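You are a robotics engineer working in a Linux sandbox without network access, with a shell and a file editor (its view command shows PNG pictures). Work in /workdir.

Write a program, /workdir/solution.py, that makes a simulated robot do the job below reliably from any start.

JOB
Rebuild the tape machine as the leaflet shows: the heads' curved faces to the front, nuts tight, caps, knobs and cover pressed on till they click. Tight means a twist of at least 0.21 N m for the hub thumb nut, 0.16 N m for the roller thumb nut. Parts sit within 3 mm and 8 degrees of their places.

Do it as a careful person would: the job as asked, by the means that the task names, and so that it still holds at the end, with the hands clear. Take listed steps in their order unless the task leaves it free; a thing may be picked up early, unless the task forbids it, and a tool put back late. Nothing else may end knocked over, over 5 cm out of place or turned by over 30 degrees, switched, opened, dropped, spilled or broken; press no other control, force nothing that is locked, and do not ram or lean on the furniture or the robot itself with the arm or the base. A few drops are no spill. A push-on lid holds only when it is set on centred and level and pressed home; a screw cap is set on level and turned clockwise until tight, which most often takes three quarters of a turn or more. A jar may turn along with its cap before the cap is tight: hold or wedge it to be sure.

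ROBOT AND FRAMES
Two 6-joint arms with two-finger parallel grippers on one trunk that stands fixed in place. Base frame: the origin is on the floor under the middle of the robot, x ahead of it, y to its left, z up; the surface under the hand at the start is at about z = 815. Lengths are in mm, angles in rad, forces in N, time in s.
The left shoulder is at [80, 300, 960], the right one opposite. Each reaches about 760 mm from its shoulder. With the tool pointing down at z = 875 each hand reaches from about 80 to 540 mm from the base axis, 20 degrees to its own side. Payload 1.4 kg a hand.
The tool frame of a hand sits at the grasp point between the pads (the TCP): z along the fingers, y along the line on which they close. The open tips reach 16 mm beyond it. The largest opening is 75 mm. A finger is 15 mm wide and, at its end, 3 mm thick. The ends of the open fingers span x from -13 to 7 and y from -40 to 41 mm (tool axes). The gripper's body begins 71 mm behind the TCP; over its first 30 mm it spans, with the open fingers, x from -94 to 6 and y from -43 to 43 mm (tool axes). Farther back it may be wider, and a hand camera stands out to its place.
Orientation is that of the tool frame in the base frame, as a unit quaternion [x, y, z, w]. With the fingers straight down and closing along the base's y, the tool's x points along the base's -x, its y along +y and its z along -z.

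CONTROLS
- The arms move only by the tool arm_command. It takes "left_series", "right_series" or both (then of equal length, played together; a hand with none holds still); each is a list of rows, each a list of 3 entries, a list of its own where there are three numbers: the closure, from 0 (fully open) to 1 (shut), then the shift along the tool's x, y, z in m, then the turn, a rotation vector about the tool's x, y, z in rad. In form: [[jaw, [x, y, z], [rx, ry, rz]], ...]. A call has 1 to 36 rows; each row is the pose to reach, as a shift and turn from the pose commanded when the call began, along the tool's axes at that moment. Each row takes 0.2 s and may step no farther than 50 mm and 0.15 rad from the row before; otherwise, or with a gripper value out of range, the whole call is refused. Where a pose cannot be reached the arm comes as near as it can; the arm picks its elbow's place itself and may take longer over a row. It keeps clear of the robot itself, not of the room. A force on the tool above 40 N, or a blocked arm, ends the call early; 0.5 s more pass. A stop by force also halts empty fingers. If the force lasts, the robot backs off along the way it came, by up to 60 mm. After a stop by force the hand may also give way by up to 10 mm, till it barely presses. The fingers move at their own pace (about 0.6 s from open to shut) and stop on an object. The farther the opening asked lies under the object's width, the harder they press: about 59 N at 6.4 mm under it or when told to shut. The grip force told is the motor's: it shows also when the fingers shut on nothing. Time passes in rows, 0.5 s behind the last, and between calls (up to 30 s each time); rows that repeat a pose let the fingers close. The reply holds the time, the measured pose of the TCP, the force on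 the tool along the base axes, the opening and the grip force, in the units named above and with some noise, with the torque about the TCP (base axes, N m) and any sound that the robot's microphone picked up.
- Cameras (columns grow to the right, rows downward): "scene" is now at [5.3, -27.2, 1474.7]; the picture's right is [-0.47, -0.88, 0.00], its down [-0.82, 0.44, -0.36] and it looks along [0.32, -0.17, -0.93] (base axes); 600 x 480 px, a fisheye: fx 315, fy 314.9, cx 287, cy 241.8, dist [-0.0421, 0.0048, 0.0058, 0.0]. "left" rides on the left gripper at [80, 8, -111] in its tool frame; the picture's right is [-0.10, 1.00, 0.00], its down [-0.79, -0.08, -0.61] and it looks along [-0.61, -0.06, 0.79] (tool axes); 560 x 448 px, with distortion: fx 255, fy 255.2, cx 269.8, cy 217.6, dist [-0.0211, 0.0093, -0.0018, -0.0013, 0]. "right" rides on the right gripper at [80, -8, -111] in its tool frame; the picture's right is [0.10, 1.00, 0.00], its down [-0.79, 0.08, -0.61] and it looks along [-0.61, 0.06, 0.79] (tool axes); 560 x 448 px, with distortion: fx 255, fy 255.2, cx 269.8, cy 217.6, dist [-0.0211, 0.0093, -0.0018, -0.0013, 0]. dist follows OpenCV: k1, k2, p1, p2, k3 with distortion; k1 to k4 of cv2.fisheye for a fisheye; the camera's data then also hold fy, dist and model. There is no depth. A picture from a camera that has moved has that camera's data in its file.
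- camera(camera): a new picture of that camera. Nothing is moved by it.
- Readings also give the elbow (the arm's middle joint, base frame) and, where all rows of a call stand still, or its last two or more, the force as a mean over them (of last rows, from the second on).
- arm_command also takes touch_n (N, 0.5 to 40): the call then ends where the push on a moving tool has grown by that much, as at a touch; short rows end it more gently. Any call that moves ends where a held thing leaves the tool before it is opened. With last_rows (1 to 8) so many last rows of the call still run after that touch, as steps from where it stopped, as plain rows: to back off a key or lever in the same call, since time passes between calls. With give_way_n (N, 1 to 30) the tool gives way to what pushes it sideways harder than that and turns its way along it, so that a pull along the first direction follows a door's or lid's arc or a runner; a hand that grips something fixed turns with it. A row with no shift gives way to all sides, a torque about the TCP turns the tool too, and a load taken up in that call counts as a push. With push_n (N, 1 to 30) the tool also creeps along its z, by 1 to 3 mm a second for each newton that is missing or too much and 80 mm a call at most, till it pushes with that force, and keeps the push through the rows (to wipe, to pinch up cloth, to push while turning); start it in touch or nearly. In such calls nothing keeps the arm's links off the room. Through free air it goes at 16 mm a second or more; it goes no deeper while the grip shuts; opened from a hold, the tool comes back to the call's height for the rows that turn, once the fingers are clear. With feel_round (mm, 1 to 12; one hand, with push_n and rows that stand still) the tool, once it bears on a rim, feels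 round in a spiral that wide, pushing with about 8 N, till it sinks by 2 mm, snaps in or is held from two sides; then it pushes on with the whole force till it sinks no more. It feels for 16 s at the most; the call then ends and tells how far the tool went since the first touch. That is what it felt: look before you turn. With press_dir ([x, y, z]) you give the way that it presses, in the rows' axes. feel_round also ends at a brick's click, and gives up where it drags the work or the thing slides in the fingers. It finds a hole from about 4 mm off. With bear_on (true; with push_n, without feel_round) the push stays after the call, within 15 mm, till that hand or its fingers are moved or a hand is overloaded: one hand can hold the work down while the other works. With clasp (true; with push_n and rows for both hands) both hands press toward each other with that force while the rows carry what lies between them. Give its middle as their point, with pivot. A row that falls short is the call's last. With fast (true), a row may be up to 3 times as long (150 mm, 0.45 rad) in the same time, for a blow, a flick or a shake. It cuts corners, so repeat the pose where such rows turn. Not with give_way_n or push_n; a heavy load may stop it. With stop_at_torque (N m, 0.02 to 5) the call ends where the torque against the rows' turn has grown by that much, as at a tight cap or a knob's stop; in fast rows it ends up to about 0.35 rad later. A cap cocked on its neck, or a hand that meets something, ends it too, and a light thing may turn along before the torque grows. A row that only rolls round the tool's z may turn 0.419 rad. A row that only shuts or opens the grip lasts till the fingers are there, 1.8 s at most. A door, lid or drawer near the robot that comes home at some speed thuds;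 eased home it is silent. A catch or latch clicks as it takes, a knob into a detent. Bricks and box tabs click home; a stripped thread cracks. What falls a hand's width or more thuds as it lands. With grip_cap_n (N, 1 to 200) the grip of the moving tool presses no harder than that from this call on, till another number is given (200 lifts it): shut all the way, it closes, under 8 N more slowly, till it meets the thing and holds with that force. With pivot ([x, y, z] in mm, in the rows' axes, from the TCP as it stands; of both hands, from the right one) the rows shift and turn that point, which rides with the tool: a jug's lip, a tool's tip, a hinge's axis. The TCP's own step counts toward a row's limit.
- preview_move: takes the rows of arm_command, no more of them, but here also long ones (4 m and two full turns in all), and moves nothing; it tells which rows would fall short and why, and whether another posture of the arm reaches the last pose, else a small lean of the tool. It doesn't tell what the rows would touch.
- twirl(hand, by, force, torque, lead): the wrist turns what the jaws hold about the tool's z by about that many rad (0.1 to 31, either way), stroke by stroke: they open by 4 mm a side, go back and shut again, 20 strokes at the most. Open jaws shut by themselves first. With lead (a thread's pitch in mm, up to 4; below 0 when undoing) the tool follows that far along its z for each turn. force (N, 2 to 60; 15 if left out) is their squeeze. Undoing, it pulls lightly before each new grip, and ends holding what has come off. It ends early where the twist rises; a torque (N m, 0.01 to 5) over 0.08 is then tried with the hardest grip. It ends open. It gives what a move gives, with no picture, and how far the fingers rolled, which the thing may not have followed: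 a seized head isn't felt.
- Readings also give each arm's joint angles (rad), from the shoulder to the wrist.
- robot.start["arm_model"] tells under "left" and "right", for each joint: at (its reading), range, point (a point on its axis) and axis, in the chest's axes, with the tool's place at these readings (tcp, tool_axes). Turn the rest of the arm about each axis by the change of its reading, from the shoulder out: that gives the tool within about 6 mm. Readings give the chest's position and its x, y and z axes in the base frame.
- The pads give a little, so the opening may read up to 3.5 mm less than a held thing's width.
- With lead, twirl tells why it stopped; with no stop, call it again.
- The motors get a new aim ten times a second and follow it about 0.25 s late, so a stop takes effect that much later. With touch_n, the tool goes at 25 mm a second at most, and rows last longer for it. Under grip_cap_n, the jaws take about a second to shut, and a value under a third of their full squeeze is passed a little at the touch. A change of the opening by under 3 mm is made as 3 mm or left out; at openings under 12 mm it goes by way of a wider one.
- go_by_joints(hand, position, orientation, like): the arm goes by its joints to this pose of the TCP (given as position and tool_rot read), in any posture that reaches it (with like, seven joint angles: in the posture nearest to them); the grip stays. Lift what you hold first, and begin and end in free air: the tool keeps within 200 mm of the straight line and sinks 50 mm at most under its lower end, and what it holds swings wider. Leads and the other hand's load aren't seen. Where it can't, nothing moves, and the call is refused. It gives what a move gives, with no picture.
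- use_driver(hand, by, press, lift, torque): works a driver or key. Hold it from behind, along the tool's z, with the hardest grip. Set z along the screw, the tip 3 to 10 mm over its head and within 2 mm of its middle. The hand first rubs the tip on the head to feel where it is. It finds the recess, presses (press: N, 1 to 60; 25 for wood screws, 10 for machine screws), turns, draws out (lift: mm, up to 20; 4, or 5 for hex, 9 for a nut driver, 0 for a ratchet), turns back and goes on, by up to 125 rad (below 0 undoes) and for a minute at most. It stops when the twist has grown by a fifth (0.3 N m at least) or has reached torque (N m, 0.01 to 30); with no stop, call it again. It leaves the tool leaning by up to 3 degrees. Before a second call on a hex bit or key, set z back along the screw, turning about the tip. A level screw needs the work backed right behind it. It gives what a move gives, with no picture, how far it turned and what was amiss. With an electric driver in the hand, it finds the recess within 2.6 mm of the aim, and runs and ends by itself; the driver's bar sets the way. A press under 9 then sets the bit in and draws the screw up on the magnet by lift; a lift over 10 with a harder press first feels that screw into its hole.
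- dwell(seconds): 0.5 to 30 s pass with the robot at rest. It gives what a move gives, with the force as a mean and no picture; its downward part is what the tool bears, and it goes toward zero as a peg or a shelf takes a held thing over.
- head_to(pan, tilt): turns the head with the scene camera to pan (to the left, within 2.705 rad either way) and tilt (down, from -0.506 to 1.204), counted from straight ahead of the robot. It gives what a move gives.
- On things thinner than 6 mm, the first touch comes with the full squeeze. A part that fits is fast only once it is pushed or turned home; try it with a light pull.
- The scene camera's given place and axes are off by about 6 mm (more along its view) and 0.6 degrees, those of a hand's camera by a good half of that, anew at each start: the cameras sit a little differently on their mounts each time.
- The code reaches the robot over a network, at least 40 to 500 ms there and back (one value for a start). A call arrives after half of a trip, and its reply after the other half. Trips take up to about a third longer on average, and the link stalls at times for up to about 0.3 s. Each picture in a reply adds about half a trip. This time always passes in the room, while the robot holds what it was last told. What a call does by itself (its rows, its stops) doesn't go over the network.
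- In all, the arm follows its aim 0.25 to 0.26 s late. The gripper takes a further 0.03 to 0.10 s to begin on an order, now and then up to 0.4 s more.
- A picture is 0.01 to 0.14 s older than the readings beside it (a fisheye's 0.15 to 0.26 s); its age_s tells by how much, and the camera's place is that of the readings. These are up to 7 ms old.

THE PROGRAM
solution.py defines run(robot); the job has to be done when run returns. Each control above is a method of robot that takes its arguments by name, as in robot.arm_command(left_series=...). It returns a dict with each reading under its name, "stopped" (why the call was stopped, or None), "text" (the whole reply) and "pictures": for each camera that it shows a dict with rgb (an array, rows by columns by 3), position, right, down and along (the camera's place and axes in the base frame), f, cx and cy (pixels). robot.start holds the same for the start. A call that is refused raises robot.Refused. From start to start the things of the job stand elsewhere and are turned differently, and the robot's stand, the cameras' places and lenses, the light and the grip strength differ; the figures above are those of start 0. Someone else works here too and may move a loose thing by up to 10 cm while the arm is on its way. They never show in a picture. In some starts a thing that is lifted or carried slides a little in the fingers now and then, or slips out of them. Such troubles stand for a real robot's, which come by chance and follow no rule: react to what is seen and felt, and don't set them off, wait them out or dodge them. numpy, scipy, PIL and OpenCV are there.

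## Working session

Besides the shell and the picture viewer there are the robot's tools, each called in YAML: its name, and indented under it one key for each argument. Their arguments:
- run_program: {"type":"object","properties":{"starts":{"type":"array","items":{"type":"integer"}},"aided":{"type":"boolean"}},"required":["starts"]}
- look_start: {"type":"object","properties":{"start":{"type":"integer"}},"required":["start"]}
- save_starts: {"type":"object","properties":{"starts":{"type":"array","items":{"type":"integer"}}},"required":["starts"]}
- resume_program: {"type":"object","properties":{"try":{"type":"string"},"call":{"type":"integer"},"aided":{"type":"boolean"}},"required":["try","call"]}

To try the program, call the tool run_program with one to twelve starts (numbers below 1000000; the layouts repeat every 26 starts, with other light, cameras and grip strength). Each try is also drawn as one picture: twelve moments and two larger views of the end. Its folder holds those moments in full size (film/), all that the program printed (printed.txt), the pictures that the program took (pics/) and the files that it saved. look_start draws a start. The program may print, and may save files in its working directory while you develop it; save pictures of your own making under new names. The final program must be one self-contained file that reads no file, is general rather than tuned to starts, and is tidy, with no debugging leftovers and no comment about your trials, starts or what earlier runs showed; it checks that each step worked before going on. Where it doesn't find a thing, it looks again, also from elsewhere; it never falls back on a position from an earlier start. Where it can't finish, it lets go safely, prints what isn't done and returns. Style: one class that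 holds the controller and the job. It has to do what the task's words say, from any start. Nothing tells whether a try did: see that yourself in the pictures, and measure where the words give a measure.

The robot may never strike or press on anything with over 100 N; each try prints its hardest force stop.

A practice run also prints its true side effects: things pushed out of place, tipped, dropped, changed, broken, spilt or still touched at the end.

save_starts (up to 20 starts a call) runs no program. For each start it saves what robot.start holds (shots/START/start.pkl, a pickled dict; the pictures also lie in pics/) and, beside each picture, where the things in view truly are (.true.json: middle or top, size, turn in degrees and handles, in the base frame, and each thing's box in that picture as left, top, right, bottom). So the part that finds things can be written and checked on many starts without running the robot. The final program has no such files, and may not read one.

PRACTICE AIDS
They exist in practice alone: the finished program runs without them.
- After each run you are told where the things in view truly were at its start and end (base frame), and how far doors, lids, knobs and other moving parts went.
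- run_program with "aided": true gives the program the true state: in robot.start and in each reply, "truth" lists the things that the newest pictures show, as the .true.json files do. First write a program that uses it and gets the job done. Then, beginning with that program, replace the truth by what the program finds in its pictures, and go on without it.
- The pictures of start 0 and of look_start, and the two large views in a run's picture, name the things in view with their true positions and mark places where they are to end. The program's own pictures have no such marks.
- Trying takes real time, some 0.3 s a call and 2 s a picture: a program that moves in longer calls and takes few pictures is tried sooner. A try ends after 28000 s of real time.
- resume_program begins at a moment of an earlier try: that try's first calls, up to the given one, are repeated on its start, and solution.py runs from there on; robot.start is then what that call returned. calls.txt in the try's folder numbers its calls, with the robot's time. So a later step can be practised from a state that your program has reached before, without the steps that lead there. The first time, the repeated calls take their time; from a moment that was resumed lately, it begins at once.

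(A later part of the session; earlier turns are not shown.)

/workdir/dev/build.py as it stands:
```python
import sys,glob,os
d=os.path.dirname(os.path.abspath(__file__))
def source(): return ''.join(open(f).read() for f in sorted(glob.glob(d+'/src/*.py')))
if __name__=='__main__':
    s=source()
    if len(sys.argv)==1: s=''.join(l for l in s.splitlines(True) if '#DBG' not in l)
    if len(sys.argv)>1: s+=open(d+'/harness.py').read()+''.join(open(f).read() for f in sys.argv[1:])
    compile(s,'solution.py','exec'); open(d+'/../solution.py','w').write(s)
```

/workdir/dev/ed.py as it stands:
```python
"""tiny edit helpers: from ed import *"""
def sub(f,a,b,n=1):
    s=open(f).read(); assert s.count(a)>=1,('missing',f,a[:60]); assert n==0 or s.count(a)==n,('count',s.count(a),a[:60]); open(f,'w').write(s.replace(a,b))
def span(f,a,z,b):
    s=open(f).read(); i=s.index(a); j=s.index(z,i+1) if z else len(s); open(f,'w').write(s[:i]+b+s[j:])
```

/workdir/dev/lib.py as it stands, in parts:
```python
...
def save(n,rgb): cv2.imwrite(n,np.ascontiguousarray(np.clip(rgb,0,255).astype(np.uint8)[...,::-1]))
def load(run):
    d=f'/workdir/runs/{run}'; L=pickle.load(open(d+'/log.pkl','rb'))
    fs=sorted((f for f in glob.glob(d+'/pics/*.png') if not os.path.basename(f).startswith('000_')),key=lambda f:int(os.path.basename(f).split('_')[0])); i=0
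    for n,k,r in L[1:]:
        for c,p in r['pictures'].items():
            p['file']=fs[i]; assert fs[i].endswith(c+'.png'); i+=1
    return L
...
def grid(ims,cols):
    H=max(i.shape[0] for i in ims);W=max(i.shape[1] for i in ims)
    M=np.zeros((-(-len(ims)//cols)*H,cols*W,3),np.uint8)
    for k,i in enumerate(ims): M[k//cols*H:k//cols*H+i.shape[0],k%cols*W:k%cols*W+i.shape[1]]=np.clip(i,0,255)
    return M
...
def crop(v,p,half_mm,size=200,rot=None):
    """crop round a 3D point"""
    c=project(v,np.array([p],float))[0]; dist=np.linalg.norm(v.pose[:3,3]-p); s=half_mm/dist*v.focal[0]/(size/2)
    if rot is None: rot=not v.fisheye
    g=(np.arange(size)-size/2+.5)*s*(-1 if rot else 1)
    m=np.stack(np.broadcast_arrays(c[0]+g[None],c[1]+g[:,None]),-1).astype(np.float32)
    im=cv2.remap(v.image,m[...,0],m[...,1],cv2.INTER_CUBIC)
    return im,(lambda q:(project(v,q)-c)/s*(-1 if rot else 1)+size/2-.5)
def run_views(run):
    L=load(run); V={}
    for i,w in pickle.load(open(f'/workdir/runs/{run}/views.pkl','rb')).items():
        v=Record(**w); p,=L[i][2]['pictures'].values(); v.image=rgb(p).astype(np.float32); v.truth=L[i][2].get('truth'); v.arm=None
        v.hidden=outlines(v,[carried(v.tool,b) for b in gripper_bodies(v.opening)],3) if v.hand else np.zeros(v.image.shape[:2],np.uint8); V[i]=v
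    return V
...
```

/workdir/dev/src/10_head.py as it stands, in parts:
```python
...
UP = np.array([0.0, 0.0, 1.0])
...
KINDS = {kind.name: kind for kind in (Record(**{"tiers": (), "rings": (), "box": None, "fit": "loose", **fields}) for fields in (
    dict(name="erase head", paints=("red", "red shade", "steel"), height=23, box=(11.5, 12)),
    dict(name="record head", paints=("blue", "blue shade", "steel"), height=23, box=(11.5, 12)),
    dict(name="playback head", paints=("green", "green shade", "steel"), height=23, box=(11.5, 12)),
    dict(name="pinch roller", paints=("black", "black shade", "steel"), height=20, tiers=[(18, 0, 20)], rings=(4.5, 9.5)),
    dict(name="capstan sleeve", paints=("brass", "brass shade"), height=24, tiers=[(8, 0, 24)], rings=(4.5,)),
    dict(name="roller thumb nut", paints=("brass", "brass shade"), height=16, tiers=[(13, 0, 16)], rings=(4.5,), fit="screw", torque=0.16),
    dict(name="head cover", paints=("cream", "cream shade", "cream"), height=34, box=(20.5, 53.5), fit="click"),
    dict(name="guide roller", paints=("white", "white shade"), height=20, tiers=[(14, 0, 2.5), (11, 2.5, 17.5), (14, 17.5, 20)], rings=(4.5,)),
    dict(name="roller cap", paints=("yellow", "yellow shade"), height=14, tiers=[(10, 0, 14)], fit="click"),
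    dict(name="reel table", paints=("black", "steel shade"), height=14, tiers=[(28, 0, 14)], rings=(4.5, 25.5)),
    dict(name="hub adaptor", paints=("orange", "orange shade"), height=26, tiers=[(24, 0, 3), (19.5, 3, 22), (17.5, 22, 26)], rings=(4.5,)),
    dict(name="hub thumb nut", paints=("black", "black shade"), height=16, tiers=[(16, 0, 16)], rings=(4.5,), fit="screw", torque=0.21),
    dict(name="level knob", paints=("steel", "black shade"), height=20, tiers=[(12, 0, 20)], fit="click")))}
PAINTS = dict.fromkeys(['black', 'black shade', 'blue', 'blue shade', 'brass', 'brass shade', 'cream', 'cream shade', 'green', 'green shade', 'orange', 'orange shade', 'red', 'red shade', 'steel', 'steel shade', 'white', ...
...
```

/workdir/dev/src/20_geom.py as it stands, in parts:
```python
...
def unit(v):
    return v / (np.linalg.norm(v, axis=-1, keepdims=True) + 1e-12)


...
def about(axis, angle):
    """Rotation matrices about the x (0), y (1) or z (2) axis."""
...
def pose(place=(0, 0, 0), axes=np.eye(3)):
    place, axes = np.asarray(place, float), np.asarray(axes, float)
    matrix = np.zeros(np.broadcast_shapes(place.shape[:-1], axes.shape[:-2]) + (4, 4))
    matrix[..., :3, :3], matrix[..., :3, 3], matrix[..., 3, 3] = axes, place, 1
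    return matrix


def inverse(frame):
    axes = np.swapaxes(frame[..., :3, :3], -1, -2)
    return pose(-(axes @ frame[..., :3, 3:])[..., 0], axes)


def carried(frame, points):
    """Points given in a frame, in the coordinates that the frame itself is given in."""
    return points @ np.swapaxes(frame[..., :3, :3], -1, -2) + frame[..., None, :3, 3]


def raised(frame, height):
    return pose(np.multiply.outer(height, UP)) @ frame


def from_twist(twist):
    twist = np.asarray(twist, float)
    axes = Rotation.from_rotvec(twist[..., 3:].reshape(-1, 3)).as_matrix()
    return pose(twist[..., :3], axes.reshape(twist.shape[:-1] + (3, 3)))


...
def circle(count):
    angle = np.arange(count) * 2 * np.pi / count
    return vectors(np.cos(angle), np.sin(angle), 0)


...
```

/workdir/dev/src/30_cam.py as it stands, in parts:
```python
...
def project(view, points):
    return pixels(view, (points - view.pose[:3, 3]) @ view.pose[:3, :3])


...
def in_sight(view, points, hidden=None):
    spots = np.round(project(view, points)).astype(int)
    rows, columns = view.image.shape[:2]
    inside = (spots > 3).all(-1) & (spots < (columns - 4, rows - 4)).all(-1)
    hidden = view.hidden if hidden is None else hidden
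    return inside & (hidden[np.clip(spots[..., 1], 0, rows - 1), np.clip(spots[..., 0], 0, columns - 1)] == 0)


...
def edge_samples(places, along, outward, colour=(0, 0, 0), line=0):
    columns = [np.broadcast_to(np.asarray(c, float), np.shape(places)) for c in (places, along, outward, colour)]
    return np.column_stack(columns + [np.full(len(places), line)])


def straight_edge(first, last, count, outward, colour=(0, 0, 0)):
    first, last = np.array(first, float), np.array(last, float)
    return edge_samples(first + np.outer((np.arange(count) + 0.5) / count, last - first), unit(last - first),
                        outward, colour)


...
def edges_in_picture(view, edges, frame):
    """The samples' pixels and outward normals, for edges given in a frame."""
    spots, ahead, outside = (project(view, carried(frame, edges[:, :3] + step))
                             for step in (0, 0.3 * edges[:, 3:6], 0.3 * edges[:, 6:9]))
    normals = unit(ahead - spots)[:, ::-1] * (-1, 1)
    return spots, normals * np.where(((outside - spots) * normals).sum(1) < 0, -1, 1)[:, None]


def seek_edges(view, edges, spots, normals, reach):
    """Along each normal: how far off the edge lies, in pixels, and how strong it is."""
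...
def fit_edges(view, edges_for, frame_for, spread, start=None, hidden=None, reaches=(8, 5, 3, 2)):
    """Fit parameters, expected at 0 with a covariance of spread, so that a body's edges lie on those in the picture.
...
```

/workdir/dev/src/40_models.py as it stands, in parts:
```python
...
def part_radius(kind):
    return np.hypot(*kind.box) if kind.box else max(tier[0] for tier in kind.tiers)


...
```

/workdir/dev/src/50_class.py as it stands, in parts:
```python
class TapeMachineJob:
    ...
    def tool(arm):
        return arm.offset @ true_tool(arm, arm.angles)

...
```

View /workdir/dev/m.png

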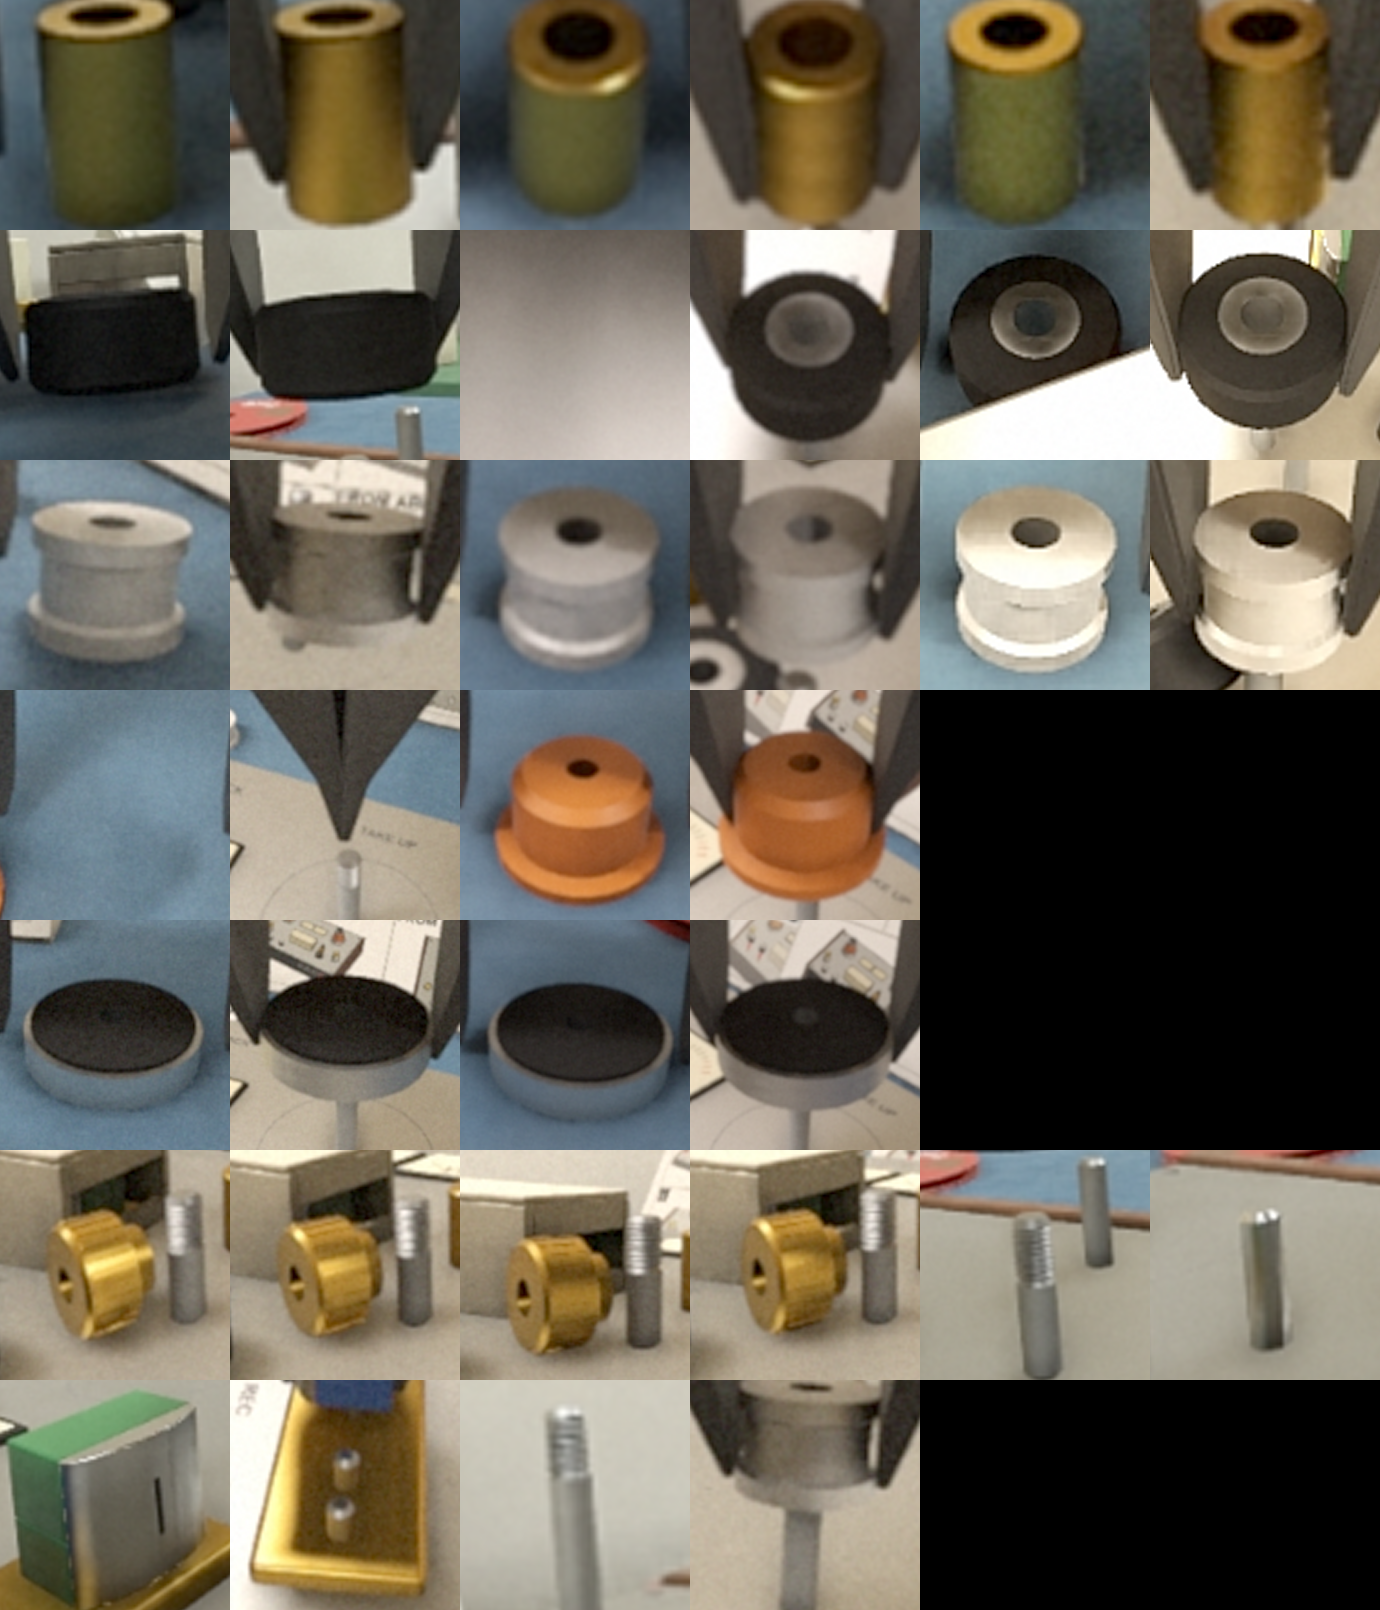

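```bash
cd /workdir/dev
cat > t33.py <<'E'
# fit lathe profiles
from lib import *
import sys
def lathe_samples(profile, eye):
    radii, heights, marked = np.transpose(profile)
    normals = unit(np.c_[np.diff(heights), -np.diff(radii)])
    edges, kept = [], []
    for i in range(1, len(profile) - 1):
        ring = circle(int(radii[i] * 2.2+.013) + 10)
        facing = [(ring @ eye - radii[i]) * normal[0] + (eye[2] - heights[i]) * normal[1] > 0 for normal in normals[i - 1:i + 1]]
        edges.append(edge_samples(ring * radii[i] + heights[i] * UP, np.cross(ring, UP), ring))
        kept.append((facing[0] != facing[1]) | (facing[0] & (marked[i] > 0)))
        if abs(normals[i,0]-1)<1e-3 and heights[i + 1] - heights[i] > 2:
            for sense in (1, -1):
                out = about(2, sense * np.arccos(min(1, radii[i] / np.hypot(*eye[:2])))) @ unit(eye * (1, 1, 0))
                edges.append(straight_edge(out * radii[i] + heights[i] * UP, out * radii[i] + heights[i + 1] * UP, int((heights[i + 1] - heights[i]) / 2+.013), out))
                kept.append(np.ones(len(edges[-1]), bool))
    edges = np.vstack(edges)
    rays = edges[:, None, :3] + unit(eye - edges[:, :3])[:, None] * np.arange(1, 50, 1.0)[:, None]
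    outer = slice(1, np.argmax(heights) + 1)
    inside = np.hypot(rays[..., 0], rays[..., 1]) < np.interp(rays[..., 2], heights[outer] + 1e-6 * np.arange(len(heights))[outer], radii[outer], 0, 0) - 0.15
    return edges, np.concatenate(kept) & ~inside.any(1)
def top(H,h): return [(h,H,1),(h,H-3,0)]
M={
'capstan sleeve':(dict(c=.6,h=4.3),lambda c,h:[(0,0,0),(8-c,0,0),(8,c,0),(8,24-c,0),(8-c,24,0)]+top(24,h)),
'pinch roller':(dict(a=2,b=18,c=1.5,R=9.5,h=4.3),lambda a,b,c,R,h:[(0,0,0),(R,0,0),(R,a,0),(18-c,a,0),(18,a+c,0),(18,b-c,0),(18-c,b,0),(R,b,1),(R,20,0)]+top(20,h)),
'roller thumb nut':(dict(a=5,c=1.5,d=1,R=8,h=4),lambda a,c,d,R,h:[(0,0,0),(R,0,0),(R,a,0),(13-d,a,0),(13,a+d,0),(13,16-c,0),(13-c,16,0)]+top(16,h)),
'hub thumb nut':(dict(a=5,c=1.5,d=1,R=9,h=4),lambda a,c,d,R,h:[(0,0,0),(R,0,0),(R,a,0),(16-d,a,0),(16,a+d,0),(16,16-c,0),(16-c,16,0)]+top(16,h)),
'guide roller':(dict(a=2.5,b=4,c=17.5,R=12,h=4.3),lambda a,b,c,R,h:[(0,0,0),(14,0,0),(14,a,1),(R,b,0),(R,20-b,0),(14,c,0),(14,20,1)]+top(20,h)),
'roller cap':(dict(c=1.5,d=2,e=.3),lambda c,d,e:[(0,0,0),(10-e,0,0),(10,e,0),(10,14-d,0),(10-c,14,0),(0,14,0)]),
'level knob':(dict(c=10.5,d=2,e=.3),lambda c,d,e:[(0,0,0),(12-e,0,0),(12,e,0),(12,20-d,0),(c,20,1),(0,20,0)]),
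'hub adaptor':(dict(a=3,R=19,b=21,c=16,h=4.3),lambda a,R,b,c,h:[(0,0,0),(24,0,0),(24,a,1),(R,a,1),(R,b,1),(c,26,1)]+top(26,h)),
'reel table':(dict(a=12.5,R=26,c=.5),lambda a,R,c:[(0,0,0),(28-c,0,0),(28,c,0),(28,a,0),(R,a,1),(R,14,0),(0,14,0)]),
}
def gather(runs):
    D={n:[] for n in M}
    for r in runs:
        V=run_views(r); ks=sorted(V)
        for a,b,c in zip(ks,ks[1:],ks[2:]):
            u,v,w=V[a],V[b],V[c]
            if w.load and w.load[0] in M:
                n=w.load[0]; D[n].append((w,w.tool@w.load[1],True,f'{r[2:3]}_{r[9:]} {c}'))
                if not v.load:
                    Fs=[p[1] for p in v.parts if p[0]==n]; F=min(Fs,key=lambda F:np.linalg.norm((F-v.tool)[:3,3]))
                    D[n]+=[(x,F,False,f'{r[2:3]}_{r[9:]} {i}') for x,i in ((u,a),(v,b))]
    return D
def edges_for(P): return lambda eye:(lambda e,k:e[k])(*lathe_samples(P,eye))
def ff(F,H):
    m=raised(F,H/2); return lambda x:m@from_twist(x)@inverse(m)@F
def fit_kind(n,data,iters=7):
    p,fn=M[n]; p=dict(p); H=KINDS[n].height; items=[]
    for v,F,held,l in data:
        sp=np.diag([3,3,3,.04 if held else .004,.04 if held else .004,1e-3])**2
        hid=0*v.hidden if held else v.hidden; ray=unit(F[:3,3]-v.pose[:3,3])@F[:3,:3]
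        fs=[fit_edges(v,edges_for(fn(**p)),ff(F,H),sp,np.r_[s,0,0,0],hid,(8,5,3,2)) for s in (0*ray,[0,0,3],[0,0,-3],[3,0,0],[-3,0,0],[0,3,0],[0,-3,0])]
        f=max(fs,key=lambda f:f.hits)
        if f.share>.55: items.append([v,F,hid,sp,f,l])
    for it in range(iters):
        A=np.eye(len(p))/1.0; g=np.zeros(len(p))
        for item in items:
            v,F,hid,sp,f,l=item; item[4]=f=fit_edges(v,edges_for(fn(**p)),ff(F,H),sp,f.values,hid,(2,2))
            G=ff(F,H)(f.values); eye=(inverse(G)@v.pose)[:3,3]; E,k=lathe_samples(fn(**p),eye); k&=in_sight(v,carried(G,E[:,:3]),hid); E=E[k]
            spots,nor=edges_in_picture(v,E,G); off,st=seek_edges(v,E,spots,nor,2)
            cols=[((project(v,carried(G,lathe_samples(fn(**{**p,q:p[q]+1e-4}),eye)[0][k][:,:3]))-spots)*nor).sum(1)/1e-4 for q in p]
            cols+=[((project(v,carried(ff(F,H)(f.values+1e-5*d),E[:,:3]))-spots)*nor).sum(1)/1e-5 for d in np.eye(6)]
            Jm=np.array(cols); w=(st>.1)/(1+(off/.7)**2)**2/.36; N=(Jm*w)@Jm.T; b=Jm@(w*off); m=len(p); Pi=np.linalg.inv(sp)
            N[m:,m:]+=Pi; b[m:]-=Pi@f.values; S=N[:m,m:]@np.linalg.inv(N[m:,m:]); A+=N[:m,:m]-S@N[m:,:m]; g+=b[:m]-S@b[m:]
        for q,d in zip(p,np.linalg.solve(A,g)): p[q]=max(p[q]+np.clip(d*1.3,-.5,.5),.02)
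    print(n,len(items),'of',len(data),{q:round(float(x),2) for q,x in p.items()},'sd',np.sqrt(np.diag(np.linalg.inv(A))),'share',np.mean([i[4].share for i in items]).round(2),flush=True)
    ims=[]
    for v,F,hid,sp,f,l in items[::max(1,len(items)//7)][:7]:
        G=ff(F,H)(f.values); im,m=crop(v,G[:3,3]+H/2*UP,max(part_radius(KINDS[n]),H*.6)*1.15+3,190); im=np.ascontiguousarray((255*(np.clip(im,0,255)/255)**.7).astype(np.uint8))
        for q in m(carried(G,edges_for(fn(**p))((inverse(G)@v.pose)[:3,3])[:,:3])): cv2.circle(im,(int(round(q[0])),int(round(q[1]))),1,(255,0,255),-1)
        ims.append(im)
    return (ims+[np.zeros((190,190,3))]*7)[:7]
if __name__=='__main__':
    D=gather([os.path.basename(d) for d in sorted(glob.glob('../runs/01[89]_*'))]); ims=[]
    for n in M: ims+=fit_kind(n,D[n])
    save('m.png',grid(ims,7))
E
time OMP_NUM_THREADS=1 python3 t33.py
```

```text
capstan sleeve 22 of 24 {'c': 0.27, 'h': 4.02} sd [0.06 0.03] share 0.86Traceback (most recent call last):
  File "/workdir/dev/t33.py", line 78, in <module>
    for n in M: ims+=fit_kind(n,D[n])
                     ~~~~~~~~^^^^^^^^
  File "/workdir/dev/t33.py", line 64, in fit_kind
    cols=[((project(v,carried(G,lathe_samples(fn(**{**p,q:p[q]+1e-4}),eye)[0][k][:,:3]))-spots)*nor).sum(1)/1e-4 for q in p]
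                                ~~~~~~~~~~~~~~~~~~~~~~~~~~~~~~~~~~~~~~~~~~~~~^^^
IndexError: boolean index did not match indexed array along axis 0; size of axis is 343 but size of corresponding boolean axis is 341

real	0m9.448s
user	0m8.928s
sys	0m0.468s
```

```bash
cd /workdir/dev; python3 - <<'E'
from ed import *
f='t33.py'
sub(f,"def lathe_samples(profile, eye):","def lathe_samples(profile, eye, ref=None):\n    rr,hh,_=np.transpose(ref or profile)")
sub(f,"circle(int(radii[i] * 2.2+.013)","circle(int(rr[i] * 2.2+.013)")
sub(f,"abs(normals[i,0]-1)<1e-3 and heights[i + 1] - heights[i] > 2","abs(rr[i]-rr[i+1])<1e-3 and hh[i + 1] - hh[i] > 2")
sub(f,"int((heights[i + 1] - heights[i]) / 2+.013)","int((hh[i + 1] - hh[i]) / 2+.013)")
sub(f,"p[q]+1e-4}),eye)","p[q]+1e-4}),eye,fn(**p))")
E
time OMP_NUM_THREADS=1 python3 t33.py
```

```text
capstan sleeve 22 of 24 {'c': 0.27, 'h': 4.02} sd [0.06 0.03] share 0.86
pinch roller 19 of 25 {'a': 1.14, 'b': 17.9, 'c': 1.42, 'R': 9.1, 'h': 4.43} sd [0.07 0.06 0.1  0.03 0.03] share 0.77
roller thumb nut 15 of 21 {'a': 4.17, 'c': 1.11, 'd': 0.17, 'R': 8.0, 'h': 4.06} sd [0.71 0.11 0.71 1.   0.03] share 0.87
hub thumb nut 12 of 20 {'a': 4.59, 'c': 1.46, 'd': 0.51, 'R': 9.0, 'h': 4.11} sd [0.7  0.11 0.7  1.   0.03] share 0.96
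guide roller 22 of 23 {'a': 4.0, 'b': 5.97, 'c': 16.03, 'R': 12.37, 'h': 4.09} sd [0.04 0.12 0.08 0.04 0.03] share 0.82
roller cap 26 of 26 {'c': 0.16, 'd': 0.1, 'e': 1.27} sd [1.   0.47 0.51] share 0.82
level knob 13 of 13 {'c': 10.58, 'd': 2.71, 'e': 0.49} sd [0.04 0.2  0.16] share 0.85
hub adaptor 9 of 13 {'a': 3.52, 'R': 19.01, 'b': 22.64, 'c': 16.02, 'h': 4.04} sd [0.06 0.03 0.05 0.04 0.04] share 0.77
reel table 22 of 22 {'a': 12.32, 'R': 25.8, 'c': 1.4} sd [0.04 0.03 0.05] share 0.86
real	0m31.436s
user	0m30.970s
sys	0m0.456s
```

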